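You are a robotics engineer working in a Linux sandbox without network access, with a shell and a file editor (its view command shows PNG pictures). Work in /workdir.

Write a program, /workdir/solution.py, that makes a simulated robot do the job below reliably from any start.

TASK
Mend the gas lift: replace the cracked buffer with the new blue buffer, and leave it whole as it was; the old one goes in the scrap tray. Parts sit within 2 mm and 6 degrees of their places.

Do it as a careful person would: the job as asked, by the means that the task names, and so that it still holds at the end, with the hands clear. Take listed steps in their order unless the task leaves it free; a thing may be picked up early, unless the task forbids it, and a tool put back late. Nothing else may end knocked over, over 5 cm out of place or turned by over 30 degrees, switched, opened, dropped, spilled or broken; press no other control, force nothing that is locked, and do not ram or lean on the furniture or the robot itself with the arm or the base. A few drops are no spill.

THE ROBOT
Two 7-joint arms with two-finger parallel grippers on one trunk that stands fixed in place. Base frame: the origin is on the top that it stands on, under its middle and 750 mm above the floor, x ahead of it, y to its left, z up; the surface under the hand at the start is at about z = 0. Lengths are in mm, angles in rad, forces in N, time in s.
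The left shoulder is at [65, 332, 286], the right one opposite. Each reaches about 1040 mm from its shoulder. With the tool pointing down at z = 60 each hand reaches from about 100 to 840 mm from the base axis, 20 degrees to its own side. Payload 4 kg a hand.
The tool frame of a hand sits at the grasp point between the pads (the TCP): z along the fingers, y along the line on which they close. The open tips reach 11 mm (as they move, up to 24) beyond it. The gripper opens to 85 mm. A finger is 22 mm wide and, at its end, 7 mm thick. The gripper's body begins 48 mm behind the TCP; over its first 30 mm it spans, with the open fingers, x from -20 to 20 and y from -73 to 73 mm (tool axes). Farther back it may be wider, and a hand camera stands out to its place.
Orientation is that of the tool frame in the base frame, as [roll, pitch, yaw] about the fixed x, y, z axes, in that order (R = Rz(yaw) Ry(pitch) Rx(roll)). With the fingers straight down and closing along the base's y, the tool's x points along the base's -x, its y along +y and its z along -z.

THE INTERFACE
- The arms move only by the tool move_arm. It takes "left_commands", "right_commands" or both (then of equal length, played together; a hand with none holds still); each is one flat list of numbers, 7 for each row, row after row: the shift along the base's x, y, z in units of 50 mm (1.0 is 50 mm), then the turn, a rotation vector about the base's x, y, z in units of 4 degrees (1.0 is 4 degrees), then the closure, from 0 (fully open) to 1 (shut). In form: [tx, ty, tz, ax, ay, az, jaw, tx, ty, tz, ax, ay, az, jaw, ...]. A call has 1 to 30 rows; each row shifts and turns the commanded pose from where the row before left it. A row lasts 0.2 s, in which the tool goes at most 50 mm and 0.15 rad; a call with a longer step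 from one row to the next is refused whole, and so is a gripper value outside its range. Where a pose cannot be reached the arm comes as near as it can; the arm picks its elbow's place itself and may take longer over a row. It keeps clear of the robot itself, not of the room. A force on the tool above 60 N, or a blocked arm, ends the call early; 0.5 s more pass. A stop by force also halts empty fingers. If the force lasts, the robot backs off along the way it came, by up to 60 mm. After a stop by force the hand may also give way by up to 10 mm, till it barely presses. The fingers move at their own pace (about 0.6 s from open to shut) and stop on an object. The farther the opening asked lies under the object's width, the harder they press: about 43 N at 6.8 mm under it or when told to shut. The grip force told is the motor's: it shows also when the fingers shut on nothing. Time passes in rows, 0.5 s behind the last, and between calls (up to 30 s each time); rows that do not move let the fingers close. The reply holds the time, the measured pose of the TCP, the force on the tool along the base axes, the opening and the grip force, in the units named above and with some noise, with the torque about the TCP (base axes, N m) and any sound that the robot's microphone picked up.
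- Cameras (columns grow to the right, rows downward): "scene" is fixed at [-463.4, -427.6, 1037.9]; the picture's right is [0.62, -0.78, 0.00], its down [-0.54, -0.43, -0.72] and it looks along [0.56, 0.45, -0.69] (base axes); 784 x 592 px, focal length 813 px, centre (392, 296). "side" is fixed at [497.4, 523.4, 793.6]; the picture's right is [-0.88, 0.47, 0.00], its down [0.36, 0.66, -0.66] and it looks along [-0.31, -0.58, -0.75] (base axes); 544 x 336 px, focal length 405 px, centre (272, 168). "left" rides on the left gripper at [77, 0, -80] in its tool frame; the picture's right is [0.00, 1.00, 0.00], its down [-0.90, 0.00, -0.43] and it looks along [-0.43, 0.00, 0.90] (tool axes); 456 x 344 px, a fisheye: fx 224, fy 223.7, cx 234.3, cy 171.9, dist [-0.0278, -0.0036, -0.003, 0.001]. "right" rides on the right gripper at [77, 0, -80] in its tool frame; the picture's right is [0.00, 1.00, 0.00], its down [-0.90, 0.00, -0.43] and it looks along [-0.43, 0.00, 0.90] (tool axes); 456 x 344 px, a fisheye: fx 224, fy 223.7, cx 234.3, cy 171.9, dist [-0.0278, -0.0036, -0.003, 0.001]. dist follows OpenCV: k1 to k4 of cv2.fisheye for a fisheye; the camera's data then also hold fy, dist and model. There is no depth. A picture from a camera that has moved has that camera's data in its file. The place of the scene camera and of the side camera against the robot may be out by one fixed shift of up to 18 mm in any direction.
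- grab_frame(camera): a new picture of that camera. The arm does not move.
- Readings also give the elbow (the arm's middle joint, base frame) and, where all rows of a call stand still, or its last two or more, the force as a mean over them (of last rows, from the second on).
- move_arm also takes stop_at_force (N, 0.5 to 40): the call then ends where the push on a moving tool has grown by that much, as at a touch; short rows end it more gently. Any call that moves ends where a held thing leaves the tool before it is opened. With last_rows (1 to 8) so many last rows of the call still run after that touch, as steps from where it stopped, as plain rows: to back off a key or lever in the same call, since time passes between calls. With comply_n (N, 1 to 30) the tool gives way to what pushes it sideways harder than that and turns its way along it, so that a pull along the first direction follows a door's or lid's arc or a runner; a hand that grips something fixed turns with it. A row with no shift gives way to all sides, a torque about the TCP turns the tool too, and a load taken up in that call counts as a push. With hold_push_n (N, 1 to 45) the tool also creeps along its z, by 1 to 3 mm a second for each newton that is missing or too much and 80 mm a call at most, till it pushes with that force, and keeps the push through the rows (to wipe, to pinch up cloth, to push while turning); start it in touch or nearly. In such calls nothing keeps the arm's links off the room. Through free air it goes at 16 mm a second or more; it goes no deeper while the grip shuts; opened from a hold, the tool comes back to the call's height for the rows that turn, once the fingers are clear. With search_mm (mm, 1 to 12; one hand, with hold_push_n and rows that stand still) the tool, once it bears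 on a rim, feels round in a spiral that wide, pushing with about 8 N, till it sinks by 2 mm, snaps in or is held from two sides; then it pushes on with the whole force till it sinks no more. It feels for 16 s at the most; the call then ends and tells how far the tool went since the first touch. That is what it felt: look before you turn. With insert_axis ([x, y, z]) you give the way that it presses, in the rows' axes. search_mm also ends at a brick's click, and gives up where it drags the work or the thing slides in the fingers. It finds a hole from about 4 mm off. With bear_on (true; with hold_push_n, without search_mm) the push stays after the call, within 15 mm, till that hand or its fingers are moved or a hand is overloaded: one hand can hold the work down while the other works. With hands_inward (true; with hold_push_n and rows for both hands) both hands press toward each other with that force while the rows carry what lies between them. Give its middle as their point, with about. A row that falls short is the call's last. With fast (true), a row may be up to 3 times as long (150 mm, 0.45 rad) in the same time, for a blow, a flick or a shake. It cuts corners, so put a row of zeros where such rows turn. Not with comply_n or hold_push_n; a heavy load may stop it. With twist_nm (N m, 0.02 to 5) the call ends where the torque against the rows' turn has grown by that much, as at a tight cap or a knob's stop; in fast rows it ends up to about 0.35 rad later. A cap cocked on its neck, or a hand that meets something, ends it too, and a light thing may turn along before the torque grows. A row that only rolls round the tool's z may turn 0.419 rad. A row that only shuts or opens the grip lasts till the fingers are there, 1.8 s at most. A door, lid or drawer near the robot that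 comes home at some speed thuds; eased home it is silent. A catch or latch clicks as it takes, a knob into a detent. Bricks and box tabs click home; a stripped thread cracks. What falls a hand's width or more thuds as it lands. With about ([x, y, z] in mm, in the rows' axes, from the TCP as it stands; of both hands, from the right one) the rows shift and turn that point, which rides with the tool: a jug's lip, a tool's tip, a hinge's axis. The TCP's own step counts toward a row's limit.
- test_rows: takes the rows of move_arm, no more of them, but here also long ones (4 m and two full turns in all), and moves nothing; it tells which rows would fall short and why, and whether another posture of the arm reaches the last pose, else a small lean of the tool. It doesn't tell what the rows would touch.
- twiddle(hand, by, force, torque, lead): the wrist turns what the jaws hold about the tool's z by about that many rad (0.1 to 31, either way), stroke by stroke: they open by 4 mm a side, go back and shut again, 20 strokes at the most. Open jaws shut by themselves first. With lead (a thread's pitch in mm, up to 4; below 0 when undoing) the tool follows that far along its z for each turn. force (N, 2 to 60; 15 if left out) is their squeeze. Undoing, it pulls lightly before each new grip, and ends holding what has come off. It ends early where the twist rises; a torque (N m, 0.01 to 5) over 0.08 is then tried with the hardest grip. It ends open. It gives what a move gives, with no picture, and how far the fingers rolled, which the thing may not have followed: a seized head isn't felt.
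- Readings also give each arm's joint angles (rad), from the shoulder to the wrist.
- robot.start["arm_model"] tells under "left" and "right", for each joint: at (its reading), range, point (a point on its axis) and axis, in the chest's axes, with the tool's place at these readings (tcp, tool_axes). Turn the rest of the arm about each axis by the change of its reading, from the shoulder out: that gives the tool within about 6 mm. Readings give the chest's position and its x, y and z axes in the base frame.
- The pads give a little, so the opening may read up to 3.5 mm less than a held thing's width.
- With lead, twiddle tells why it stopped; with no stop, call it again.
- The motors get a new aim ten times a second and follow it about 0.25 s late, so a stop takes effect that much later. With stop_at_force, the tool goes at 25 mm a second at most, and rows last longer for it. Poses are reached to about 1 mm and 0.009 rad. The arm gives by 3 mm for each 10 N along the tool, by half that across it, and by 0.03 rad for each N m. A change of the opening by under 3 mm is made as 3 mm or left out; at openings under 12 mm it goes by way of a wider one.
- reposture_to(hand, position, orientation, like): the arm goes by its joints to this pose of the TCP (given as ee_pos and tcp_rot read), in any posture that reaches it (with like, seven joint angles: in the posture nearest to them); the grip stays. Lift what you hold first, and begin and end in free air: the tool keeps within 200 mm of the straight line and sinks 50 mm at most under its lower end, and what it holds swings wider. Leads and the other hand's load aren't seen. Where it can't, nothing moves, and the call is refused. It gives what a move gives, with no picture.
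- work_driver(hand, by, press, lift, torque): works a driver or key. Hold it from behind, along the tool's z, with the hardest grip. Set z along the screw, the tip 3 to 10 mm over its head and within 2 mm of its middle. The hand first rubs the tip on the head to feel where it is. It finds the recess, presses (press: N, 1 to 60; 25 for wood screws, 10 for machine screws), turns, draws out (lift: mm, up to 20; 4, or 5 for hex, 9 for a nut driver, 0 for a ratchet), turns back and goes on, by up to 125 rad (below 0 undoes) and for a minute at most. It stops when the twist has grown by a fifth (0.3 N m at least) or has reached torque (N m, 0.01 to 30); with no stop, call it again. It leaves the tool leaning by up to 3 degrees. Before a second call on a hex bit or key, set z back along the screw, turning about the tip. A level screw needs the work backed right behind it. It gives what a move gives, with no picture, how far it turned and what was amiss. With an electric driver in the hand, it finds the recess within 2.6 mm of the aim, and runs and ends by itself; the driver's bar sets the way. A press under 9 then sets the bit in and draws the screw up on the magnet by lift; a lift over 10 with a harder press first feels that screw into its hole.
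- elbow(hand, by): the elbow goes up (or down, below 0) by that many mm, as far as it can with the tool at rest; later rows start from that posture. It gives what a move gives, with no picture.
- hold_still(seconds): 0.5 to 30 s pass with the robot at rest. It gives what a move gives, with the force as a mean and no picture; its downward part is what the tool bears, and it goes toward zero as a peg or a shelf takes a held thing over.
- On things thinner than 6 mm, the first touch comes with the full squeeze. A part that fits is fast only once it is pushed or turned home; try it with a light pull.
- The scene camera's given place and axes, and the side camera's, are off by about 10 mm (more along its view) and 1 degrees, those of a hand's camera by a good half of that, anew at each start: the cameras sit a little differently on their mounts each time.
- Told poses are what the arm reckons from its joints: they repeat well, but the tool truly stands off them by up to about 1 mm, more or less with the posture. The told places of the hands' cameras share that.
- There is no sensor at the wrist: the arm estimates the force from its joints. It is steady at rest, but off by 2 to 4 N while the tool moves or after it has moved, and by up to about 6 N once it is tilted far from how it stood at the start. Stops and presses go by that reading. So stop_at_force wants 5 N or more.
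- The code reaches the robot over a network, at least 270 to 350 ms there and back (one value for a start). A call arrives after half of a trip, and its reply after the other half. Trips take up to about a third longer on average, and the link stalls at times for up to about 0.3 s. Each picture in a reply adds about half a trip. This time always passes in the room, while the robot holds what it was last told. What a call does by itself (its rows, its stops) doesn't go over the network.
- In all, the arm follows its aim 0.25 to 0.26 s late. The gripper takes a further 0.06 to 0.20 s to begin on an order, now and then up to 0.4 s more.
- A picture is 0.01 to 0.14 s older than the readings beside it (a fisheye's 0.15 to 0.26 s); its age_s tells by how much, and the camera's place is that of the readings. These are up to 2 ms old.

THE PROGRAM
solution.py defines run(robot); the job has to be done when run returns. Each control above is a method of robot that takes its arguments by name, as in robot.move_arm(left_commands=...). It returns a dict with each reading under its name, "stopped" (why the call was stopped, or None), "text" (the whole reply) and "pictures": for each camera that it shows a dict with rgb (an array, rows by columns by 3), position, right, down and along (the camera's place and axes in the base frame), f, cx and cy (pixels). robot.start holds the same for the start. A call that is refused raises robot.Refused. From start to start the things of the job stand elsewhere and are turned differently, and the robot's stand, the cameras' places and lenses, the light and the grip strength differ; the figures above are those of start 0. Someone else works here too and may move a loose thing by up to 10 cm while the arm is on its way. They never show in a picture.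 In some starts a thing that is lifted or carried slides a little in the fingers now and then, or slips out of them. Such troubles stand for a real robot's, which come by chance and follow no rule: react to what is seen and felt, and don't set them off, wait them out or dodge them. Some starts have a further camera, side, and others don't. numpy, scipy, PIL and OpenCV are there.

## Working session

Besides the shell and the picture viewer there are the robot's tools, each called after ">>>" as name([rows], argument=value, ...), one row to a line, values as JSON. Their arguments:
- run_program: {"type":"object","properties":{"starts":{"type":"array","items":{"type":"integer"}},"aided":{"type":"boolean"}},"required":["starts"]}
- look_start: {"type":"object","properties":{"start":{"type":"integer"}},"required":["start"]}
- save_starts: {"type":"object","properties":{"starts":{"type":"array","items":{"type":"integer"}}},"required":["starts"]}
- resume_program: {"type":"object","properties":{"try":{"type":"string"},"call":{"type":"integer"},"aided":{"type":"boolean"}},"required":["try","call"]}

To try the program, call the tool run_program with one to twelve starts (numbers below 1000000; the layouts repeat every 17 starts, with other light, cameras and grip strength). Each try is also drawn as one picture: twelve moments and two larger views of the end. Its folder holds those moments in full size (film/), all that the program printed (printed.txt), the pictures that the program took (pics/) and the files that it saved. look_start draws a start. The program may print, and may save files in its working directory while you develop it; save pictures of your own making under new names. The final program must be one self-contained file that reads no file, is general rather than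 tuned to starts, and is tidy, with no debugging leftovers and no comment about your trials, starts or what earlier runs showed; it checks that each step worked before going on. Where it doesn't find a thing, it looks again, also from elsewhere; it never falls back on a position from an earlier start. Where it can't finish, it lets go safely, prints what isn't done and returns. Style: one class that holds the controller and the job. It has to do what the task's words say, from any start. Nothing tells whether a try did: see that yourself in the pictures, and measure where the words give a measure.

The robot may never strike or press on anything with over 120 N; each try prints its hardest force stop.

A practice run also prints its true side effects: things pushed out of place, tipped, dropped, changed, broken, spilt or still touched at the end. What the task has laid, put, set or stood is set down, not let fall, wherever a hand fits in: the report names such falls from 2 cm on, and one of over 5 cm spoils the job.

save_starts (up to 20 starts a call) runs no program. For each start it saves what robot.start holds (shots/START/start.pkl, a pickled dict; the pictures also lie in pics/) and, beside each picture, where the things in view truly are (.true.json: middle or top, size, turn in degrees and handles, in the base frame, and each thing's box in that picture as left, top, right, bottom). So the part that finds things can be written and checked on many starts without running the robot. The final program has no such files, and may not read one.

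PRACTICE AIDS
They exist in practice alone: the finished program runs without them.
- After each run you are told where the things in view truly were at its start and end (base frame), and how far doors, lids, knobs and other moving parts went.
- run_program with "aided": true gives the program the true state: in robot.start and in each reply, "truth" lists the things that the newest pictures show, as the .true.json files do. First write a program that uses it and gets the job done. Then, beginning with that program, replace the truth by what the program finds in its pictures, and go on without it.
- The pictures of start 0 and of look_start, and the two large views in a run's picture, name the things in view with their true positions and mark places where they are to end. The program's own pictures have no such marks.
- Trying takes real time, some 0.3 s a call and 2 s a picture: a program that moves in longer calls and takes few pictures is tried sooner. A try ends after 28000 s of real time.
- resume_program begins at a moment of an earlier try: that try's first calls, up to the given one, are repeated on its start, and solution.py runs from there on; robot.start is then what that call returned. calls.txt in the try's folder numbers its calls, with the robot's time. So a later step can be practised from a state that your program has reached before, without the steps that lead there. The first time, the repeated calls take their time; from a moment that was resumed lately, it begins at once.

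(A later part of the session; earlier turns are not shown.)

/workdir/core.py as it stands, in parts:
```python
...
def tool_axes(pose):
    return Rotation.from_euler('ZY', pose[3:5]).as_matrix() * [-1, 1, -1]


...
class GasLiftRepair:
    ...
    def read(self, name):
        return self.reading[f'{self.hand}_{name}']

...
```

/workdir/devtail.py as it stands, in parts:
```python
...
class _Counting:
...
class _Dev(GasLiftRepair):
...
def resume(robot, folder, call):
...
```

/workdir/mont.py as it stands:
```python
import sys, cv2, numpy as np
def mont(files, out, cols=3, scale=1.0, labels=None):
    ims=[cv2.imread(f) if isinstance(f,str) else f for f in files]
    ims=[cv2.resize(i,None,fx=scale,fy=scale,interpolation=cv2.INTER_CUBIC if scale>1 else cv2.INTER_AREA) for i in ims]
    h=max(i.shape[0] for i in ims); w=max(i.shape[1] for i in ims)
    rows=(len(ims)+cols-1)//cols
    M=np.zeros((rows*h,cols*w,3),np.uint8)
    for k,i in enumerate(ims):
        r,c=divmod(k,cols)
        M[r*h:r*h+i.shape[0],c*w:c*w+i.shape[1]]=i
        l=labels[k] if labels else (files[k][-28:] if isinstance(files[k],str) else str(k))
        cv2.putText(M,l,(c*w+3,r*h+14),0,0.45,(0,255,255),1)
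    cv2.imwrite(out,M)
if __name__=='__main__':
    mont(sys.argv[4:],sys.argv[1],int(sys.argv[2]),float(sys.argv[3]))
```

```bash
cd /workdir && sed -n 380,760p core.py
```

```text
        self.dev_text()  #D
        for line in self.reading['text'].splitlines():
            if line.startswith('heard'):
                self.heard += re.findall('pop|snap|thud', line)

    def play(self, poses, **options):
        """Goes through the poses, one a row. Tells whether the arm was stopped on the way."""
        for first in range(0, len(poses), 30):
            chunk = poses[first:first + 30]
            self.drive(self.rows(chunk), **options)
            if self.reading['stopped']:
                self.aim = min(chunk, key=lambda pose: np.linalg.norm(pose[:3] - self.read('ee_pos'))).copy()
                self.follow_tool()
                self.aim[2] = self.read('ee_pos')[2]
            else:
                self.aim, self.axes = chunk[-1].copy(), tool_axes(chunk[-1])
            self.check_grip()
            if self.reading['stopped']:
                return True
        return False

    def follow_tool(self):
        """Takes the measured pose as the commanded one where the two have parted."""
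        place = np.array(self.read('ee_pos'))
        self.aim[:3] = np.where(abs(place - self.aim[:3]) > .8, place, self.aim[:3])
        measured, self.axes = Rotation.from_euler('xyz', self.read('tcp_rot')).as_matrix(), tool_axes(self.aim)
        if Rotation.from_matrix(measured @ self.axes.T).magnitude() > .015:
            self.axes = measured

    def check_grip(self):
        if self.held is not None and self.read('width') < self.opening + 1:
            part, self.held, self.hang = self.held, None, FINGER
            raise RuntimeError(f'the {part.name} slipped out of the fingers')

    def move(self, *goals, stride=35.):
        """A move through free air that ends at rest. It is made up for once if it ends astray."""
        for way in (goals, goals[-1:]):
            if self.play(self.steps(way, stride) + [goals[-1]] * 3):
                raise RuntimeError(f"the arm was stopped: {self.reading['stopped']}")
            astray = np.linalg.norm(self.read('ee_pos') - self.aim[:3])
            self.follow_tool()
            if astray < 4:
                return
            self.dev('ASTRAY', self.aim - goals[-1])  #D
        raise RuntimeError('the arm did not get to where it was sent')

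    def feel_down(self, lowest, expected):
        """Sinks till it touches, and tells whether it did. At an unexpected height a touch has to come twice."""
        last = np.inf
        while self.aim[2] > lowest + .6:
            heights = [self.aim[2]]
            while heights[-1] > lowest:
                close = any(z - 3 < heights[-1] < z + 7 for z in (*expected, last))
                heights.append(max(lowest, heights[-1] - (1. if close else 4.)))
            poses = [self.aim + (z - self.aim[2]) * RISE for z in heights[1:]]
            if not self.play(poses + poses[-1:], stop_at_force=7):
                break
            self.dev('touch', self.aim[2] - np.array(expected))  #D
            if any(abs(self.aim[2] - z) < 1 for z in (*expected, last)):
                return True
            last = self.aim[2]
        return False

    def press(self, force, **options):
        """Pushes straight down with a steady force."""
        self.drive(self.rows([self.aim] * (2 if options else 10)), hold_push_n=force, **options)
        self.aim[:3] = self.read('ee_pos') - (0 if options else GIVE * force) * UP
        self.axes = Rotation.from_euler('xyz', self.read('tcp_rot')).as_matrix()
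        self.check_grip()

    def set_jaws(self, *openings):
        self.drive([[0] * 6 + [1 - opening / FULL_OPENING] for opening in openings])
        self.opening = openings[-1]

    def route(self, start, goal, hang):
        """Up, across and down, as high as the things on the way need and the arm's length allows."""
        distance = np.linalg.norm((goal - start)[:2])
        if distance < 25 and abs(goal - start)[3:].max() < .2:
            return [goal]
        line, things = np.linspace(start, goal, 7), self.obstacles()
        near = np.linalg.norm(line[:, None, :2] - things[:, :2], axis=-1).min(0) < things[:, 2] + 125
        height = max(start[2], goal[2], CRUISE[0] * (distance > 200), *(things[near, 3] + hang + 20))
        for pose in line:
            pose[2] = min(height, CRUISE[1])
            while pose[2] > min(start[2], goal[2]) + 5 and self.overreach(pose) > 4:
                pose[2] -= 5
        return [*line, goal]

    def can_travel(self, goal):
        return self.reachable(self.route(self.aim, goal, self.hang))

    def travel(self, goal):
        if not self.can_travel(goal):
            raise RuntimeError('a place is out of reach')
        self.move(*self.route(self.aim, goal, self.hang))

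    # Choosing how to stand

    def wrist(self, pose):
        return pose[:3] - WRIST * tool_axes(pose)[:, 2] - self.shoulder

    def overreach(self, pose):
        """By about how far a pose lies outside the easy range of the elbow and of the wrist's bend."""
        wrist = self.wrist(pose)
        length = np.linalg.norm(wrist)
        cosine = (length ** 2 + FOREARM ** 2 - UPPER_ARM ** 2) / (2 * length * FOREARM)
        forearm_rise = np.arcsin(wrist[2] / length) - np.arccos(np.clip(cosine, -1, 1))
        bend = forearm_rise + pose[4] * np.cos(pose[3] - np.arctan2(wrist[1], wrist[0]))
        return max(REACH[0] - length, length - REACH[1], 200 * (bend - .38), 0)

    def obstacles(self, but=None):
        """Upright cylinders (x, y, radius, top) that the hand has to keep clear of."""
        things = [[*self.stand.pose[:2], 27, ROD_TOP + 4]]
        things += [[*self.where(peg), 7, PEG_TOP] for peg in self.pegs + self.pins]
        return np.array(things + [[*self.where(part.site), part.radius, part.site.z + part.height + 2]
                                  for part in self.loose_parts() if part is not but])

    def loose_parts(self):
        return [part for part in self.parts if part.site and not self.is_seat(part.site)]

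    def strain(self, pose, rise, opening=0., obstacles=()):
        """A cost for working from a pose up to rise above it: zero if it is roomy and in easy reach."""
        wrist = self.wrist(pose)
        twist = pose[3] - np.arctan2(wrist[1], wrist[0]) - self.untwisted
        cost = .4 * max(self.overreach(pose), self.overreach(pose + rise * RISE)) + 20 * max(abs(twist) - 2.45, 0)
        cost += .15 * max(205 - np.linalg.norm((wrist + self.shoulder - self.other_shoulder)[:2]), 0)
        if len(obstacles):
            fingers = [[x, side * (opening / 2 + y), z, radius] for x in (-6, 6) for side in (-1, 1)
                       for y, z, radius in ((0, 18, 7), (4, 18, 7), (8, 0, 10))]
            spheres = np.r_[HAND, fingers]
            centres = pose[:3] + spheres[:, :3] @ tool_axes(pose).T
            beside = np.linalg.norm(centres[:, None, :2] - obstacles[:, :2], axis=-1) - obstacles[:, 2]
            gaps = np.hypot(np.maximum(beside, 0), np.maximum(centres[:, 2:] - obstacles[:, 3], 0)) - spheres[:, 3:]
            cost += .5 * max(6 - gaps.min(), 0)
        return cost

    def grasp_pose(self, part, site, yaw, lean):
        """The pose that holds a part at a site, the fingertips as low whatever the lean."""
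        hang, ahead = part.hang + part.trim, 18 * np.sin(lean)
        if self.is_flat(part, site):
            hang, ahead = FINGER - .4, FINGER * np.sin(lean) - 8 * np.sign(lean)
        height = site.z + hang - FINGER * (1 - np.cos(lean)) + 11 * abs(np.sin(lean))
        return np.r_[self.where(site) + ahead * heading(yaw), height, yaw, lean]

    @staticmethod
    def lift_at(part, site):
        """How far the hand hovers above its grasp at a site."""
        return max(site.top - site.z, min(part.height, 10)) + HOVER

    @staticmethod
    def opening_for(part):
        return 2 * part.radius + max(11, .8 * part.radius)

    def grasps(self, part, site, lean):
        """(cost, pose) of the two best grasps at a site with this lean."""
        obstacles = self.obstacles()
        obstacles = obstacles[np.linalg.norm(obstacles[:, :2] - self.where(site), axis=1) > 6]
        choices = []
        for turn in np.radians(np.arange(-300, 301, 12)):
            pose = self.grasp_pose(part, site, self.work_yaw + turn, lean)
            strain = self.strain(pose, self.lift_at(part, site), self.opening_for(part), obstacles)
            choices.append((strain + .5 * abs(turn), pose))
        return sorted(choices, key=lambda choice: choice[0])[:2]

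    def plan(self, part, targets):
        """The target, and the poses at both ends, of the easiest way to bring a part to one of the targets."""
        if self.held:
            leans = [self.aim[4]]
        elif self.is_flat(part, part.site):
            leans = [FLAT_LEAN, -FLAT_LEAN]
        else:
            leans = [lean for lean in np.arange(-6, 7) * .075 if abs(lean) < part.lean + .01]
        plans = []
        for lean in leans:
            starts = [(0, None)] * 2 if self.held else self.grasps(part, part.site, lean)
            plans += [(first + second + 8 * abs(lean), target, start, end) for target in targets
                      for (first, start), (second, end) in zip(starts, self.grasps(part, target, lean))]
        for cost, target, start, end in sorted(plans, key=lambda plan: plan[0])[:40]:
            way = [self.aim]
            if not self.held:
                above = start + self.lift_at(part, part.site) * RISE
                way = [*self.route(self.aim, above, FINGER), start, above]
            if self.reachable([*way, *self.route(way[-1], end + self.lift_at(part, target) * RISE, part.hang), end]):
                self.dev('plan', part.name, cost, start, end)  #D
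                return target, start, end
        raise RuntimeError(f'there is no way to carry the {part.name}')

    # Seeing

    def look(self):
        view = as_view(self.robot.grab_frame(camera=self.hand)['pictures'][self.hand], self.casts[self.hand])
        self.dev_picture()  #D
        view.tool = view.eye + view.axes @ self.tool_in_camera
        return remounted(view, self.mount)

    def survey(self):
        """Finds the stand, the board and the tray roughly, from higher up if the first pictures don't do."""
        views = [as_view(self.robot.start['pictures'][name], cast) for name, cast in self.casts.items()]
        for attempt in range(2):
            scores = {}
            for thing in (self.stand, self.board, self.tray):
                thing.pose, scores[thing.name] = find_square(views, thing)
            self.dev('survey', scores)  #D
            if min(scores.values()) > .45:
                return
            views = []
            for hand in ('left', 'right'):
                self.use_arm(hand)
                self.move(np.r_[self.shoulder[0] + 330, .6 * self.shoulder[1], 480, self.aim[3], 0])
                views.append(self.look())
        raise RuntimeError(f'the {min(scores, key=scores.get)} was not found')

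    def choose_arm(self):
        """Takes the arm with the most reach to spare, and puts the other one aside."""
        places = ((self.stand, 190, 0), (self.stand, 360, 0), (self.board, 40, 0), (self.tray, 35, 90))

        def spare(hand):
            lengths = [(np.linalg.norm(np.r_[thing.pose[:2], z + WRIST] - self.shoulder_of(hand)), allowance)
                       for thing, z, allowance in places]
            return min(min(length - REACH[0], REACH[1] - length) + allowance for length, allowance in lengths)

        idle, working = sorted(('left', 'right'), key=spare)
        self.dev('arm', working, spare(working), spare(idle))  #D
        pegs = self.board.pose[:2] + grid((0, 0), 60, 60).reshape(-1, 2)
        ends = np.r_[pegs, [self.stand.pose[:2], self.tray.pose[:2]]]
        self.use_arm(idle)
        self.fold_arm(np.linspace(self.shoulder_of(working)[:2], ends, 12).reshape(-1, 2))
        self.use_arm(working)

        def strain(yaw):
            return (3 * self.strain(np.r_[self.stand.pose[:2], 200, yaw, 0], 0) + .05 * abs(yaw - self.aim[3])
                    + np.mean([self.strain(np.r_[xy, 40, yaw, 0], 0, 36, self.obstacles()) for xy in pegs]))

        self.work_yaw = min(self.aim[3] + np.arange(-3.2, 3.3, .1), key=strain)

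    def fold_arm(self, busy):
        """Draws the hand in to its shoulder, and swings it no farther than it takes to leave busy places free."""
        away = self.aim[:2] - self.shoulder[:2]
        bearing = np.arctan2(away[1], away[0])

        def folded(swing):
            return np.r_[self.shoulder[:2] + 165 * heading(bearing + swing), 440, self.aim[3] + swing, 0]

        def cost(swing):
            return max(250 - np.linalg.norm(busy - folded(swing)[:2], axis=1).min(), 0) / 30 + abs(swing)

        for swing in sorted(np.sign(self.shoulder[1]) * np.arange(0, 2.5, .1), key=cost):
            way = [folded(part) for part in np.linspace(0, swing, 6)]
            if self.reachable(way):
                self.dev('fold', swing, cost(swing), way[-1])  #D
                self.move(*way)
                return

    def calibrate(self):
        """Finds how the camera truly sits on the hand, by looking at the stand and the board from all sides."""
        away = self.stand.pose[:2] - self.shoulder[:2]
        inward = np.sign(np.arctan2(away[1], away[0]) + self.untwisted - self.work_yaw)
        views = []
        for turn, ahead, z in ((0, 30, 340), (1, 40, 290), (2, 0, 265), (2, 65, 250), (1, 0, 265), (0, 65, 250),
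                               (0, 0, 265)):
            yaw = self.work_yaw + inward * turn
            goal = np.r_[self.stand.pose[:2] + ahead * heading(yaw), z, yaw, 0]
            if self.can_travel(goal):
                self.travel(goal)
                views.append(self.look())
                if len(views) == 1:
                    self.stand.pose = find_square(views, self.stand)[0]
        if len(views) < 4:
            raise RuntimeError('the stand is out of reach')
        self.stand.pose, self.board.pose = (find_square(views, thing)[0] for thing in (self.stand, self.board))

        def outlines(values):
            lines = []
            for view in (remounted(view, values[:6]) for view in views):
                lines += [slab_outline(view, values[6:9], self.stand.half, self.stand.top),
                          slab_outline(view, values[9:12], values[12:14], self.board.top),
                          round_outline(view, values[6:8] + values[14:], cap.radius, cap.seat, cap.seat + 13.5)]
            return lines

        cap = self.cap
        fields = [tinted(view, tint) for view in views for tint in (self.stand.tint, self.board.tint, (1, -1, 0))]
        guess = np.r_[np.zeros(6), self.stand.pose, self.board.pose, self.board.half, 0, 0]
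        spread = [6] * 3 + [.012] * 3 + [10, 10, .1] * 2 + [3, 3, 1, 1]
        values, share = fit_outlines(fields, outlines, guess, spread, (20, 14, 10, 6, 3, 2))
        self.dev('calibration', len(views), share, values[:3], 1000 * values[3:6], values[6:])  #D
        if share < .5:
            raise RuntimeError('the stand and the board could not be measured')
        self.mount, self.stand.pose, self.board.pose, self.board.half = np.split(values[:14], [6, 9, 12])
        self.views = [remounted(view, self.mount) for view in views]
        self.track(self.stand, self.views[-1])
        rod = fit_outlines(fields[-1:], lambda xy: [round_outline(self.views[-1], xy, cap.radius, cap.seat,
                                                                  cap.seat + 13.5)], values[6:8], [3, 3], (4, 2))[0]
        self.rod = self.site(self.stand, rod, ROD_TOP)
        self.dev('rod offset', self.rod.spot)  #D
        for part in (*self.covering, self.old_buffer):
            part.site = self.seat(part)

    def track(self, thing, view):
        """Updates the pose of the stand, the board or the tray from a view. Tells whether it was seen."""
        if thing is self.tray:
            pose, score = find_square([view], thing)
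            self.dev('track tray', pose, score)  #D
            if score > .55:
                thing.pose = pose
            return score > .55
        field, guess = tinted(view, thing.tint), thing.pose
        for attempt in range(2):
            pose, share = fit_outlines([field], lambda pose: [slab_outline(view, pose, thing.half, thing.top)],
                                       guess, [10, 10, .1], (10, 5, 2))
            self.dev('track', thing.name, pose - thing.pose, share)  #D
            if share > .4:
                thing.pose = pose
                return True
            guess = find_square([view], thing)[0]
            guess[2] += np.round((thing.pose[2] - guess[2]) / (np.pi / 2)) * np.pi / 2
        return False

    def overlook(self, xy, z):
        """A view down on a place, from a pose within easy reach near it."""
        choices = [np.r_[cell, z, self.work_yaw + turn, 0] for cell in grid(xy, 120, 20).reshape(-1, 2)
                   for turn in (0, -.6, .6)]

        def cost(pose):
            off_centre = np.linalg.norm(pose[:2] - 15 * heading(pose[3]) - xy)
            return self.strain(pose, 0, 40, self.obstacles()) + off_centre / 40 + abs(pose[3] - self.work_yaw)

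        for pose in sorted(choices, key=cost)[:40:4]:
            if self.can_travel(pose):
                self.travel(pose)
                return self.look()
        raise RuntimeError('a place to look at is out of reach')

    def map_board(self):
        """Finds the pegs and the new buffer."""
        view = self.overlook(self.board.pose[:2], 130)
        self.views.append(view)
        if not self.track(self.board, view):
            raise RuntimeError('the peg board was not found')
        rims = [(7, 0, False), (7, PEG_SEAT - BOARD_TOP, True), (3, PEG_TOP - BOARD_TOP - 1, True)]
        cells = self.board.pose[:2] + grid((0, 0), 84, 1.5).reshape(-1, 2) @ spin(self.board.pose[2]).T
        scores = rim_scores(view, at_height(cells, BOARD_TOP), rims)
        for _ in range(8):
            xy, score = match_rims(view, cells[scores.argmax()], BOARD_TOP, rims, 1.5)
            scores[np.linalg.norm(cells - xy, axis=1) < 20] = -1
            blue = colour_map([view], 'blue', at_height(grid(xy, 4, 2), PEG_SEAT)).mean()
            self.dev('peg', self.site(self.board, xy, 0).spot, score, blue)  #D
            if score > .14 and blue < .3:
                kind = self.pegs if score > .28 and len(self.pegs) < 5 else self.pins
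                kind.append(self.site(self.board, xy, PEG_SEAT, PEG_TOP, True))
        self.new_buffer.site = self.spot(self.new_buffer, view)

    def ground(self, xy):
        """The site on whatever lies under a point: the board, the stand's plate, the tray or the table."""
        for base, z, top in ((self.board, BOARD_TOP, 0), (self.stand, self.stand.top, 0),
                             (self.tray, TRAY_FLOOR, TRAY_RIM)):
            if (abs((xy - base.pose[:2]) @ spin(base.pose[2])) < base.half).all():
                return self.site(base, xy, z, top)
        return self.site(None, xy, 0.)

    def bare_table(self, cells):
        """Which cells of a grid showed the bare table top in any of the first views."""
        return np.max([colour_map([view], 'green', at_height(cells, 0)) for view in self.views], 0) > .5

    def match(self, part, xy, z, view, span):
        """The best place near xy for a part, and how well its rims match there; zero if the colour is wrong."""
        xy, score = match_rims(view, xy, z, part.rims, span)
        share = sample(coloured(view, part.colour), project(view, part.face + at_height(xy, z)),
                       cv2.INTER_LINEAR).mean()
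        self.last_match = score, share  #D
        return xy, score * (share > (.55 if part.colour == 'steel' else .3))

    def sight(self, part, site, view):
        """The site of a part that shows at or near this one, or None."""
        xy, score = self.match(part, self.where(site), site.z, view, 3 if site.pinned else 7.5)
        self.dev('sight', part.name, 'seat' if self.is_seat(site) else site.z, xy - self.where(site), self.last_match)  #D
        if score < .15:
            return None
        return site if self.is_seat(site) else self.site(site.base, xy, site.z, site.top, site.pinned)

    def spot(self, part, view):
        """The site of a part anywhere in a view, or None."""
```

```bash
cd /workdir && sed -n 760,1100p core.py
```

```text
        """The site of a part anywhere in a view, or None."""
        known = [(self.rod, 0., 10.), *((peg, 0., 7.) for peg in self.pegs + self.pins)]
        known += [(other.site, other.height, other.radius) for other in self.loose_parts()]

        def is_new(site):
            apart = [np.linalg.norm(in_line(view, at_height(self.where(other), other.z + height), site.z + part.height)
                                    - self.where(site)) - radius for other, height, radius in known]
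            return min(apart) > 7 and (site.base or self.bare_table(grid(site.spot, 20, 5)).mean() > .5)

        sites = [self.ground(xy) for xy in find_circles(view, part.radius, 5 + part.rims[0][1])]
        sites = [*filter(is_new, sites), *(self.free_pegs(part) if part.colour == 'steel' else ())]
        scores = [self.match(part, self.where(site), site.z, view, 7.5)[1] for site in sites]
        self.dev('spot', part.name, np.array(scores))  #D
        return self.sight(part, sites[np.argmax(scores)], view) if max(scores, default=0) > .27 else None

    def find(self, part):
        """Looks for a part whose place is not known: first where it is likely, then all over the table."""
        for site in part.leads:
            view = self.overlook(self.where(site), max(site.top, site.z + part.height) + FINGER + HOVER)
            if site.base:
                self.track(site.base, view)
            part.site = self.sight(part, site, view)
            if part.site:
                return
        around = self.stand.pose[:2] + 170 * heading(np.arange(6) * np.pi / 3 + part.mishaps / 2)
        for xy in (self.aim[:2], self.stand.pose[:2], self.board.pose[:2], self.tray.pose[:2], *around):
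            try:
                view = self.overlook(xy, CRUISE[0])
            except RuntimeError:
                continue
            for thing in (self.stand, self.board, self.tray):
                self.track(thing, view)
            part.site = self.spot(part, view)
            if part.site:
                return
        raise RuntimeError(f'the {part.name} was not found')

    # Places for parts

    def room(self, xy, part):
        """The distance from a point to the nearest thing other than this part."""
        things = self.obstacles(part)
        return (np.linalg.norm(things[:, :2] - xy, axis=1) - things[:, 2]).min()

    def free_pegs(self, part):
        """The pegs with room for a part round them."""
        return [peg for peg in self.pegs if all(
            np.linalg.norm(self.where(peg) - self.where(other.site)) > other.radius + part.radius + 6
            for other in self.loose_parts() if other is not part)]

    def parking(self, part):
        """Free places where a part can wait: pegs for washers, the table for the tube, else the bare board.

        The greasy washer may cling inside the tube and drop when that is set down. So the tube is first stood
        over the cap, whose top catches the washer where the fingers can get round it.
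        """
        if part is self.tube:
            catcher = self.cap.site
            if self.is_seat(self.greasy_washer.site) and self.room(self.where(catcher), self.cap) > part.radius + 3:
                return [self.site(catcher.base, self.where(catcher), catcher.z, catcher.z + self.cap.height + 2)]
            return self.free_table(part)
        if part.colour == 'steel':
            return self.free_pegs(part)
        cells = self.board.pose[:2] + grid((0, 0), 70, 5).reshape(-1, 2) @ spin(self.board.pose[2]).T
        rooms = np.array([self.room(xy, part) for xy in cells])
        costs = [self.strain(np.r_[xy, 35, self.work_yaw, 0], 150 if part is self.cap else 40) + .2 * max(42 - room, 0)
                 + 50 * (room < part.radius + 7) + 50 * (part is self.cap and room < 31)
                 for xy, room in zip(cells, rooms)]
        return self.best_of(self.board, BOARD_TOP, 40, cells, costs)

    def free_table(self, part):
        cells = grid(self.stand.pose, 480, 5)
        green = cv2.morphologyEx(np.uint8(self.bare_table(cells)), cv2.MORPH_CLOSE, np.ones((2, 2), np.uint8))
        low = green.copy()
        for thing in (self.stand, self.board, self.tray):
            beyond = (abs((cells - thing.pose[:2]) @ spin(thing.pose[2])) - thing.half).max(-1)
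            green[beyond < 0], low[beyond < 25] = 0, 1
        for other in self.loose_parts():
            green[np.linalg.norm(cells - self.where(other.site), axis=-1) < 50] = 0
        room, headroom = (5 * cv2.distanceTransform(np.pad(free, 1), cv2.DIST_L2, 5)[1:-1:4, 1:-1:4].ravel()
                          for free in (green, low))
        cells = cells[::4, ::4].reshape(-1, 2)[room > 50]
        cramped = (np.maximum(95 - room, 0) + 1.5 * np.maximum(125 - headroom, 0))[room > 50]
        posts = np.array([self.shoulder[:2], self.other_shoulder[:2], (0, 0)])
        costs = [self.strain(np.r_[xy, FINGER, self.work_yaw, 0], 300) + .05 * lack
                 + .03 * max(240 - np.linalg.norm(xy - posts, axis=1).min(), 0)
                 + .003 * np.linalg.norm(xy - self.stand.pose[:2]) for xy, lack in zip(cells, cramped)]
        return self.best_of(None, 0., 70, cells, costs)

    def best_of(self, base, z, apart, cells, costs):
        """Sites at the cheapest few cells that lie well apart."""
        chosen = []
        for index in np.argsort(costs):
            if len(chosen) < 3 and costs[index] < min(costs) + 4 and all(
                    np.linalg.norm(cells[index] - xy) > apart for xy in chosen):
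                chosen.append(cells[index])
        self.dev('sites', np.array(chosen), min(costs))  #D
        return [self.site(base, xy, z) for xy in chosen]

    # Handling

    def look_at(self, site):
        """A view from above a site. It is an error if the thing that bears the site has been moved."""
        view, expected = self.look(), self.where(site)
        if site.base and not (self.track(site.base, view) and np.linalg.norm(self.where(site) - expected) < 25):
            raise RuntimeError(f'the {site.base.name} is not where it was')
        return view

    def pick(self, part, pose):
        self.opening = self.opening_for(part)
        self.travel(pose + self.lift_at(part, part.site) * RISE)
        site = part.site = self.sight(part, part.site, self.look_at(part.site))
        if site is None:
            raise RuntimeError(f'the {part.name} is not where it was')
        pose = self.grasp_pose(part, site, *pose[3:])
        flat, width = self.is_flat(part, site), 2 * part.radius
        self.play(self.steps([pose + (self.aim[2] - pose[2] - 8) * RISE], 10))
        if self.feel_down(pose[2] - 3 * flat, [pose[2] - 2 * (not flat)]):
            if self.aim[2] > pose[2] + 3:
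                raise RuntimeError(f'something is in the way of the {part.name}')
            if not flat:
                self.play([self.aim + 1.3 * RISE])
        self.set_jaws(*np.repeat(width + np.array([3.5, 0, -3.5] if flat else [6, 2.5, -1, -7]),
                                 [2, 2, 4] if flat else [2, 2, 3, 4]))
        self.dev('grip', part.name, self.read('width'), self.read('finger_force'), self.read('force'), self.read('ee_pos') - pose[:3])  #D
        too_wide = self.read('width') > width + 1.5
        if too_wide or self.read('width') < max(width - 3.5, self.opening + 1):
            part.trim = np.clip(part.trim + (.9 if too_wide else -.9), -1.8, 1.8)
            raise RuntimeError(f'the {part.name} was not gripped')
        self.held, part.site, part.leads = part, None, [site]
        self.hang, self.ahead = self.aim[2] - site.z, (self.where(site) - self.aim[:2]) @ heading(pose[3])
        start = self.aim
        self.play(self.steps([start + 16 * RISE], 1 if part is self.cap else 2))
        self.dev('lifted', self.read('force'), self.read('ee_pos') - self.aim[:3])  #D
        self.move(start + self.lift_at(part, site) * RISE, stride=12)

    def in_hand(self, view):
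        """Where the held part is seen between the fingers, and whether it still sits as it was gripped."""
        part, turn, z = self.held, spin(self.aim[3]), view.tool[2] - self.hang
        gripped = view.tool[:2] + turn @ [self.ahead, 0]
        xy, score = match_rims(view, gripped, z, part.rims, 9)
        along, across = (xy - gripped) @ turn
        self.dev('in hand', part.name, along, across, score, self.read('width'))  #D
        if score < .17 or abs(across) > 3.2:
            return gripped, False
        self.jaw_middles.append(across)
        return gripped + turn @ [along, np.median(self.jaw_middles)], abs(along) < 3.5

    def put(self, part, site, pose):
        pose = np.r_[self.where(site) - self.ahead * heading(pose[3]), site.z + self.hang, pose[3:]]
        self.travel(pose + self.lift_at(part, site) * RISE)
        view = self.look_at(site)
        xy, true_grip = self.in_hand(view)
        if self.is_seat(site) and not true_grip:
            raise RuntimeError(f'the {part.name} has slid in the fingers')
        pose[:2] = self.where(site) + view.tool[:2] - xy
        part.leads = [site]
        self.play(self.steps([pose + (self.aim[2] - pose[2] - 8) * RISE], 10))
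        if site.pinned:
            self.thread(part, site, pose)
        elif not self.feel_down(pose[2] - 12, [pose[2]]) or self.aim[2] > pose[2] + 16:
            raise RuntimeError(f'the {part.name} did not come down on free ground')
        self.let_go()
        part.site = site
        washer = self.greasy_washer
        if part is self.tube and not site.pinned and self.is_seat(washer.site):
            under = self.site(site.base, self.where(site), site.z + self.cap.height * bool(site.top))
            washer.site, washer.leads = None, [under, washer.site]
        self.move(self.aim + self.lift_at(part, site) * RISE, stride=12)
        part.site = self.sight(part, site, self.look_at(site))
        if part.site is None:
            raise RuntimeError(f'the {part.name} is not where it was put')

    def thread(self, part, site, pose):
        """Lowers the held part over the rod or a peg, down to the pose, feeling for the hole where it catches."""
        entry = site.top + self.hang - (125 if part is self.tube else 0)
        slack = 3 if self.is_seat(site) else 4.5
        for attempt in range(3):
            if attempt:
                self.press(8, search_mm=4, insert_axis=[0, 0, -1])
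            if self.aim[2] > pose[2] + slack:
                self.feel_down(pose[2] - 8, [entry, pose[2]])
            short = self.read('ee_pos')[2] - pose[2]
            self.dev('down', attempt, short, self.aim[2] - entry, self.read('force'))  #D
            if -5 < short < slack:
                return
            if short < 0:
                break
        raise RuntimeError(f'the {part.name} did not go down to its place')

    def let_go(self):
        part, self.held, self.hang = self.held, None, FINGER
        self.set_jaws(*np.repeat([2 * part.radius + 3, self.opening_for(part)], 3))

    def carry(self, part, targets):
        """Brings a part, which may be in the hand already, to the handiest of the targets."""
        target, start, end = self.plan(part, targets)
        if not self.held:
            self.heard = []
            self.pick(part, start)
        self.put(part, target, end)

    def cap_is_fast(self):
        return [sound for sound in self.heard if sound != 'thud'][-1:] == ['snap']

    def press_cap(self):
        """Presses the cap home with the shut fingers. If it won't snap, it is taken off to be set on anew."""
        site = self.cap.site
        yaw = self.grasps(self.cap, site, 0)[0][1][3]
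        top = site.z + self.cap.height + FINGER
        self.opening = 0.
        self.travel(np.r_[self.where(site), top + HOVER, yaw, 0])
        self.look_at(site)
        self.move(np.r_[self.where(site), top + 12, yaw, 0], stride=10)
        for attempt in range(2):
            if not self.cap_is_fast() and self.feel_down(top - 6, [top, top + 1]):
                self.dev('cap top', self.aim[2] - top)  #D
                self.press(45)
                self.dev('pressed', self.aim[2] - top, self.read('force'))  #D
                self.move(np.r_[self.where(site), top + 12, yaw, 0], stride=10)
        self.move(np.r_[self.where(site), top + HOVER, yaw, 0], stride=10)
        if not self.cap_is_fast():
            self.carry(self.cap, self.parking(self.cap))
            raise RuntimeError('the cap did not snap home')

    def back_off(self):
        """Rises clear of everything after a mishap, and looks where the stand, the board and the tray are."""
        if not self.held:
            self.set_jaws(*[min(self.opening + 18, FULL_OPENING)] * 4)
        over_rod = np.linalg.norm(self.aim[:2] - self.stand.pose[:2]) < 60
        pose = np.r_[self.aim[:2], ROD_TOP + HOVER + self.hang if over_rod else CRUISE[0], self.aim[3:]]
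        while not over_rod and pose[2] > self.aim[2] + 40 and not self.reachable([pose]):
            pose[2] -= 30
        self.move(pose, stride=12)
        view = self.look()
        for thing in (self.stand, self.board, self.tray):
            self.track(thing, view)

    # The job

    def next_step(self):
        """The part to see to next and what to do with it, from where all parts are; None when all is done."""
        def bring(part, targets):
            return part, lambda: self.carry(part, targets(part))

        if self.held:
            return bring(self.held, self.parking)
        if self.tube.site and not self.tube.site.pinned and (self.tube.site.top or self.tube.site.base):
            return bring(self.tube, self.free_table)
        for part in self.parts:
            if part.site is None:
                return part, lambda: self.find(part)
        for part in self.parts:
            if self.is_flat(part, part.site):
                return bring(part, self.parking)
        if self.old_buffer.site.base is not self.tray:
            for part in self.covering:
                if self.is_seat(part.site):
                    return bring(part, self.parking)
            return bring(self.old_buffer, lambda _: [self.ground(self.tray.pose[:2])])
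        for part in (self.new_buffer, *self.covering[::-1]):
            if not self.is_seat(part.site):
                return bring(part, lambda _: [self.seat(part)])
        return None if self.cap_is_fast() else (self.cap, self.press_cap)

    def mend(self):
        self.survey()
        self.choose_arm()
        self.calibrate()
        self.map_board()
        shaken = False
        while step := self.next_step():
            part, action = step
            try:
                if shaken:
                    shaken = False
                    self.back_off()
                else:
                    action()
            except (RuntimeError, self.robot.Refused) as mishap:
                self.dev('MISHAP', mishap, self.read('width'), self.aim)  #D
                self.robot.grab_frame(camera=self.hand); self.dev_picture()  #D
                part.mishaps += 1
                if part.mishaps > PATIENCE:
                    raise
                shaken = True
        self.move(self.aim + 40 * RISE)

    def give_up(self):
        """Sets down what is held, wherever the hand is, and rises clear."""
        try:
            if self.held:
                self.feel_down(self.hang - 5, [self.hang])
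                self.let_go()
            self.back_off()
        except (RuntimeError, self.robot.Refused) as trouble:
            print(f'The hand may not be clear: {trouble}.')

    def left_to_do(self):
        jobs = ['put the cracked buffer in the scrap tray'] * (
            self.old_buffer.site is None or self.old_buffer.site.base is not self.tray)
        jobs += [f'fit the {part.name}' for part in (self.new_buffer, *self.covering[::-1])
                 if not self.is_seat(part.site)]
        return ', '.join(jobs or ['press the cap home'])

    def run(self):
        try:
            self.mend()
            print('The gas lift is mended.')
        except (RuntimeError, self.robot.Refused) as trouble:
            if self.rod:
                self.give_up()
            print(f'Stopped because {trouble}. Not done: {self.left_to_do()}.')


def run(robot):
    GasLiftRepair(robot).run()
```

```bash
cd /workdir && cat p6.py; echo ------; cat devtail.py; echo ------; cat build.py; echo -----; cat off.py; echo ----; ls runs
```

```text
import json
def drop(j,part,frac):
    target,start,end=j.plan(part,[j.seat(part) if part is not j.old_buffer else j.ground(j.tray.pose[:2])]); j.pick(part,start)
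    way=j.steps(j.route(j.aim,end+j.lift_at(part,target)*RISE,j.hang),35)
    far=[np.linalg.norm(p[:2]-way[0][:2]) for p in way]; k=next(i for i,d in enumerate(far) if d>=frac*far[-1])
    rows=j.rows(way[:k+3])
    for r in rows[max(k-2,0):]: r[6]=1-(2*part.radius+12)/85
    j.held=None; j.hang=FINGER; j.opening=2*part.radius+12
    j.drive(rows); j.aim=way[:k+3][-1].copy(); j.axes=tool_axes(j.aim); j.follow_tool(); j.robot.hold_still(seconds=3)
    part.leads=[]
def run(robot):
    x=robot.start.get('truth'); 
    key={'right':0}
    for folder,call in (('029_start23',152),('029_start25',153),('029_start29',151)):
        try:
            j=resume(robot,folder,call)
        except EOFError: continue
        if np.linalg.norm(robot.start['pictures'][j.hand]['position']-j.aim[:3])<125 and abs(robot.start['pictures'][j.hand]['position'][2]-j.aim[2]-80)<10: break
    print(folder); rng=np.random.default_rng(call)
    for part in (j.old_buffer,j.new_buffer,j.cap,j.parts[4],j.parts[5],j.parts[1],j.tube):
        drop(j,part,rng.uniform(.15,.75))
    T={}
    def snap():
        r=j.robot.grab_frame(camera=j.hand); j.dev_picture()
        for t in r.get('truth',[]):
            if any(n in t['name'] for n in ('washer','cap','buffer','tube','bearing')): T[t['name'],tuple(np.round(np.array(t['centre'])/8))]=t
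    j.opening=85
    for xy in (j.stand.pose[:2],j.board.pose[:2],j.tray.pose[:2],*(j.stand.pose[:2]+170*heading(np.arange(6)*np.pi/3))):
        try: j.overlook(xy,260); snap()
        except RuntimeError: pass
    for t in T.values(): print({k:v for k,v in t.items() if k not in('box',)})
    json.dump(list(T.values()),open('truth.json','w'))
    j.dev_save(); print('state',j.robot.calls)
------

import pickle
np.set_printoptions(precision=2, suppress=True, linewidth=200)
class _Counting:
    def __init__(self, robot):
        self.inner, self.calls, self.start, self.Refused = robot, 0, robot.start, robot.Refused
    def __getattr__(self, name):
        def call(**kw):
            self.calls += 1
            return getattr(self.inner, name)(**kw)
        return call
class _Dev(GasLiftRepair):
    n = 0
    def __init__(self, robot):
        super().__init__(_Counting(robot))
    def dev(self, *a):
        def f(x):
            if isinstance(x, (float, np.floating)): return '%.2f' % x
            if isinstance(x, np.ndarray): return '[' + ' '.join('%.2f' % v for v in x.ravel()) + ']'
            if isinstance(x, tuple): return ' '.join(f(v) for v in x)
            if isinstance(x, dict): return ' '.join(k + ' ' + f(v) for k, v in x.items())
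            return str(x)
        with open('log.txt', 'a') as o: o.write('%.0f c%d p%d ' % (self.reading['time_s'], self.robot.calls, self.n) + ' '.join(f(x) for x in a) + '\n')
    def dev_picture(self):
        self.n += 1
        with open('poses.txt', 'a') as o: o.write(repr((self.n, self.hand, self.mount.tolist(), self.aim.tolist(), float(self.hang), self.held.name if self.held else None, self.read('joint angles'), self.read('elbow'))) + '\n')
    def dev_text(self):
        for l in self.reading['text'].split('\n'):
            if not l.startswith(('left_', 'right_', 'chest', 'time_s', 'left joints', 'right joints', 'stops so far')) and 'as much as was asked' not in l and l.strip(): self.dev('TEXT', l[:160])
    def dev_save(self):
        if not getattr(self, 'saved', False):
            pickle.dump(({k: v for k, v in dict(self.robot.start).items() if k != 'pictures'}, self.views), open('first.pkl', 'wb'))
            self.saved = True
        with open('states.pkl', 'ab') as o:
            pickle.dump((self.robot.calls, {k: (dict(v) if k == 'reading' else v) for k, v in vars(self).items() if k not in ('robot', 'views', 'saved', 'n')}), o)
    def next_step(self):
        self.dev_save(); step = super().next_step()
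        self.dev('STEP', step[0].name if step else None)
        return step
    def truth(self, *names):
        r = self.robot.grab_frame(camera=self.hand); self.dev_picture()
        return [(t['name'], t.get('centre'), t.get('tilt')) for t in r.get('truth', []) if any(n in t['name'] for n in names)]
def resume(robot, folder, call):
    j = _Dev(robot); j.robot.calls = call
    j.robot.start, j.views = pickle.load(open(f'/workdir/runs/{folder}/first.pkl', 'rb'))
    with open(f'/workdir/runs/{folder}/states.pkl', 'rb') as f:
        while True:
            c, state = pickle.load(f)
            if c == call: break
    vars(j).update(state)
    return j
def run(robot):
    j = _Dev(robot); j.run(); j.dev('END')
------
import sys
src=open('core.py').read()
if sys.argv[1:]==['final']:
    out=''.join(l for l in src.splitlines(True) if not l.rstrip().endswith('#D'))
else:
    out=src+open('devtail.py').read()+(open(sys.argv[1]).read() if sys.argv[1:] else '')
compile(out,'solution.py','exec'); open('solution.py','w').write(out)
-----
import glob, json, importlib.util, numpy as np, cv2, ast
from mont import mont
np.set_printoptions(precision=2, suppress=True, linewidth=200)
from core import *
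def pics(run):
    F=sorted(f for f in glob.glob(f'runs/{run}/pics/*.png') if not f.split('/')[-1].startswith('000'))
    return F
import functools
@functools.lru_cache(None)
def cast(run,cam): return colour_cast({'rgb':cv2.imread(f'runs/{run}/pics/000_{cam}.png')[...,::-1]})
def parts(): return {n:GasLiftRepair.part(n,*d) for n,d in PARTS.items()}
def load(run,n):
    P=[eval(l,{"np":np}) for l in open(f'runs/{run}/poses.txt')][n-1]
    f=pics(run)[n-1]; j=json.load(open(f[:-4]+'.json'))
    j['rgb']=cv2.imread(f)[...,::-1].copy(); v=as_view(j,cast(run,P[1]))
    v.tool=v.eye+v.axes@np.array([0,.9042*77-.4272*80,.4272*77+.9042*80])
    v=remounted(v,np.array(P[2])); v.aim=np.array(P[3]); v.hang=P[4]; v.held=P[5]; v.q=P[6]; v.elbow=P[7]
    return v
def crop(v,X,half=45,k=4,pts=None):
    im=cv2.resize(np.uint8(v.rgb.clip(0,255))[...,::-1],None,fx=k,fy=k,interpolation=cv2.INTER_CUBIC)
    if pts is not None:
        for a in project(v,pts): cv2.circle(im,tuple(((a+.5)*k-.5).round().astype(int)),1,(255,0,255),-1)
    im=cv2.copyMakeBorder(im,*[half*k]*4,cv2.BORDER_CONSTANT)
    x,y=(project(v,np.array(X,float))*k).astype(int); return im[max(y,0):y+2*half*k,max(x,0):x+2*half*k].copy()
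def circ(xy,z,rims,n=32):
    return np.concatenate([at_height(np.array(xy)+r*heading(np.linspace(0,2*np.pi,n,endpoint=False)),z+h) for r,h,_ in rims])
----
002_start0
003_start0
004_start0
005_start0
006_start0
007_start0
008_start0
008_start1
008_start10
008_start17
008_start18
008_start4
008_start6
008_start9
009_start4
010_start4
011_start4
012_start4
013_start18
014_start0
015_start2
016_start0
017_start0
018_start0
019_start0
019_start1
019_start12
019_start2
020_start1
020_start12
020_start2
020_start4
021_start4
022_start4
023_start4
024_start4
025_start1
025_start10
025_start11
025_start13
025_start14
025_start15
025_start2
025_start3
025_start5
025_start7
025_start8
025_start9
026_start0
026_start1
026_start10
026_start12
026_start13
026_start15
026_start16
026_start2
026_start3
026_start4
026_start5
026_start8
027_start0
027_start1
027_start10
027_start12
027_start15
027_start3
027_start4
027_start5
028_start19
028_start20
028_start21
028_start22
028_start23
028_start24
028_start25
028_start26
028_start27
028_start28
028_start29
028_start30
029_start23
029_start24
029_start25
029_start29
030_start0
030_start1
030_start12
030_start15
030_start24
030_start3
```

```bash
cd /workdir && for r in 029_start23 029_start25 029_start29; do grep -n "STEP" runs/$r/log.txt | head -20; echo; done; python3 - <<'E'
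import re
s=open('p6.py').read()
a=s.index("    x=robot.start.get('truth')"); b=s.index("    print(folder)")
s=s[:a]+"""    best=None
    for folder,call in (('029_start23',142),('029_start25',143),('029_start29',141)):
        k=resume(robot,folder,call)
        d=np.linalg.norm(np.array(k.read('ee_pos'))-robot.start[k.hand+'_ee_pos'])
        if best is None or d<best[0]: best=d,k,folder,call
    d,j,folder,call=best; print(d)
"""+s[b:]
open('p6.py','w').write(s)
E
python3 build.py p6.py; sed -n 1,12p runs/029_start23/calls.txt; sed -n 138,146p runs/029_start23/calls.txt | cut -c1-200
```

```text
18:48 c34 p8 STEP cap
32:86 c52 p11 STEP top washer
44:121 c69 p14 STEP tube
57:165 c87 p17 STEP tube
68:199 c104 p20 STEP upper washer
71:206 c108 p21 STEP bearing
83:241 c125 p24 STEP lower washer
95:277 c142 p27 STEP cracked buffer
106:316 c159 p30 STEP new buffer
118:358 c177 p33 STEP lower washer
130:396 c194 p36 STEP bearing
143:433 c212 p39 STEP upper washer
155:468 c229 p42 STEP tube
166:512 c247 p45 STEP top washer
178:547 c264 p48 STEP cap
190:584 c281 p51 STEP cap
199:599 c290 p53 STEP None

18:50 c34 p8 STEP cap
31:88 c51 p11 STEP top washer
44:124 c69 p14 STEP tube
58:171 c88 p17 STEP tube
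69:205 c105 p20 STEP upper washer
72:212 c109 p21 STEP bearing
84:246 c126 p24 STEP lower washer
96:281 c143 p27 STEP cracked buffer
107:320 c160 p30 STEP new buffer
123:370 c180 p33 STEP lower washer
135:406 c197 p36 STEP bearing
147:441 c214 p39 STEP upper washer
159:476 c231 p42 STEP tube
170:520 c249 p45 STEP top washer
182:555 c266 p48 STEP cap
194:593 c283 p51 STEP cap
203:608 c292 p53 STEP None

18:48 c34 p8 STEP cap
31:84 c51 p11 STEP top washer
43:117 c68 p14 STEP tube
56:161 c86 p17 STEP tube
67:193 c103 p20 STEP upper washer
70:200 c107 p21 STEP bearing
82:235 c124 p24 STEP lower washer
94:271 c141 p27 STEP cracked buffer
105:308 c158 p30 STEP new buffer
121:353 c178 p33 STEP lower washer
133:389 c195 p36 STEP bearing
145:424 c212 p39 STEP upper washer
158:462 c230 p42 STEP tube
169:503 c248 p45 STEP top washer
181:539 c265 p48 STEP cap
193:572 c282 p51 STEP cap
202:586 c291 p53 STEP None

1 1.0 s test_rows
2 5.4 s move_arm
3 5.9 s test_rows
4 6.2 s test_rows
5 9.3 s move_arm
6 9.7 s grab_frame
7 10.4 s test_rows
8 10.8 s test_rows
9 15.2 s move_arm
10 15.6 s grab_frame
11 16.1 s test_rows
12 16.5 s test_rows
138 268.0 s move_arm
139 272.7 s move_arm
140 275.3 s move_arm
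141 277.4 s move_arm
142 277.7 s grab_frame
143 278.6 s test_rows
144 279.0 s test_rows
145 284.2 s move_arm
146 284.6 s grab_frame
```

>>> resume_program(try="029_start23", call=142, aided=true)

```text
start 23: the program crashed; ended at 278 s after 0 calls; force stops 0; side effects: none; picture: runs/031_start23/film.png
truly, at the start (base frame, mm): gas lift stand middle [320.0, 109.0, 105.0], turned -78.0 degrees; blue buffer middle [258.0, -165.0, 18.0], turned 129.0 degrees; outer tube middle [320.0, 109.0, 130.0], turned -78.0 degrees; thrust washer middle [320.0, 109.0, 197.0], turned -78.0 degrees; retaining cap middle [320.0, 109.0, 206.0], turned -78.0 degrees; scrap top [227.0, 292.0, 4.0], turned -75.0 degrees; gas lift leaflet middle [575.0, 65.0, 133.0], turned -86.0 degrees; peg board middle [315.0, -89.0, 13.0], turned -92.0 degrees; scrap tray middle [227.0, 292.0, 15.0], turned -75.0 degrees
truly, at the end (base frame, mm): gas lift stand middle [320.0, 109.0, 105.0], turned -78.0 degrees; blue buffer middle [258.0, -165.0, 18.0], turned 129.0 degrees; thrust washer middle [308.0, -150.0, 19.0], turned -83.0 degrees; ball bearing middle [258.0, -17.0, 12.0], turned -85.0 degrees; thrust washer middle [375.0, -92.0, 19.0], turned -81.0 degrees; outer tube middle [160.0, 128.0, 66.0], turned -79.0 degrees; thrust washer middle [314.0, -29.0, 19.0], turned -79.0 degrees; retaining cap middle [378.0, -164.0, 16.0], turned -86.0 degrees; cracked buffer middle [320.0, 108.0, 171.0], turned -81.0 degrees; scrap top [227.0, 292.0, 4.0], turned -75.0 degrees; peg board middle [315.0, -90.0, 13.0], turned -92.0 degrees; gas lift leaflet middle [575.0, 65.0, 133.0], turned -86.0 degrees; stool cover middle [221.0, -482.0, 22.0], its own corners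 [[114.0, -448.0, 1.0], [209.0, -559.0, 7.0], [236.0, -508.0, 60.0], [313.0, -348.0, 1.0]], 25% lying open
Traceback (most recent call last):
  File "solution.py", line 1143, in run
    k=resume(robot,folder,call)
  File "solution.py", line 1120, in resume
    j = _Dev(robot); j.robot.calls = call
  File "solution.py", line 1091, in __init__
    super().__init__(_Counting(robot))
    ~~~~~~~~~~~~~~~~^^^^^^^^^^^^^^^^^^
  File "solution.py", line 280, in __init__
    self.casts = {name: colour_cast(robot.start['pictures'][name]) for name in ('left', 'right', 'scene')}
                                    ~~~~~~~~~~~~~~~~~~~~~~~^^^^^^
KeyError: 'left'
```

```bash
cd /workdir && python3 - <<'E'
s=open('devtail.py').read()
s=s.replace("    j = _Dev(robot); j.robot.calls = call\n","    j = _Dev.__new__(_Dev); j.robot = _Counting(robot); j.robot.calls = call\n")
open('devtail.py','w').write(s)
s=open('p6.py').read()
s=s.replace("        d=np.linalg.norm(np.array(k.read('ee_pos'))-robot.start[k.hand+'_ee_pos'])\n","        P=robot.start['pictures']; d=np.linalg.norm(np.array(k.read('ee_pos'))+tool_axes(k.aim)@[77,0,-80]-P[k.hand]['position']) if k.hand in P else 999\n")
open('p6.py','w').write(s)
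E
python3 build.py p6.py
```

```text
(no output)
```

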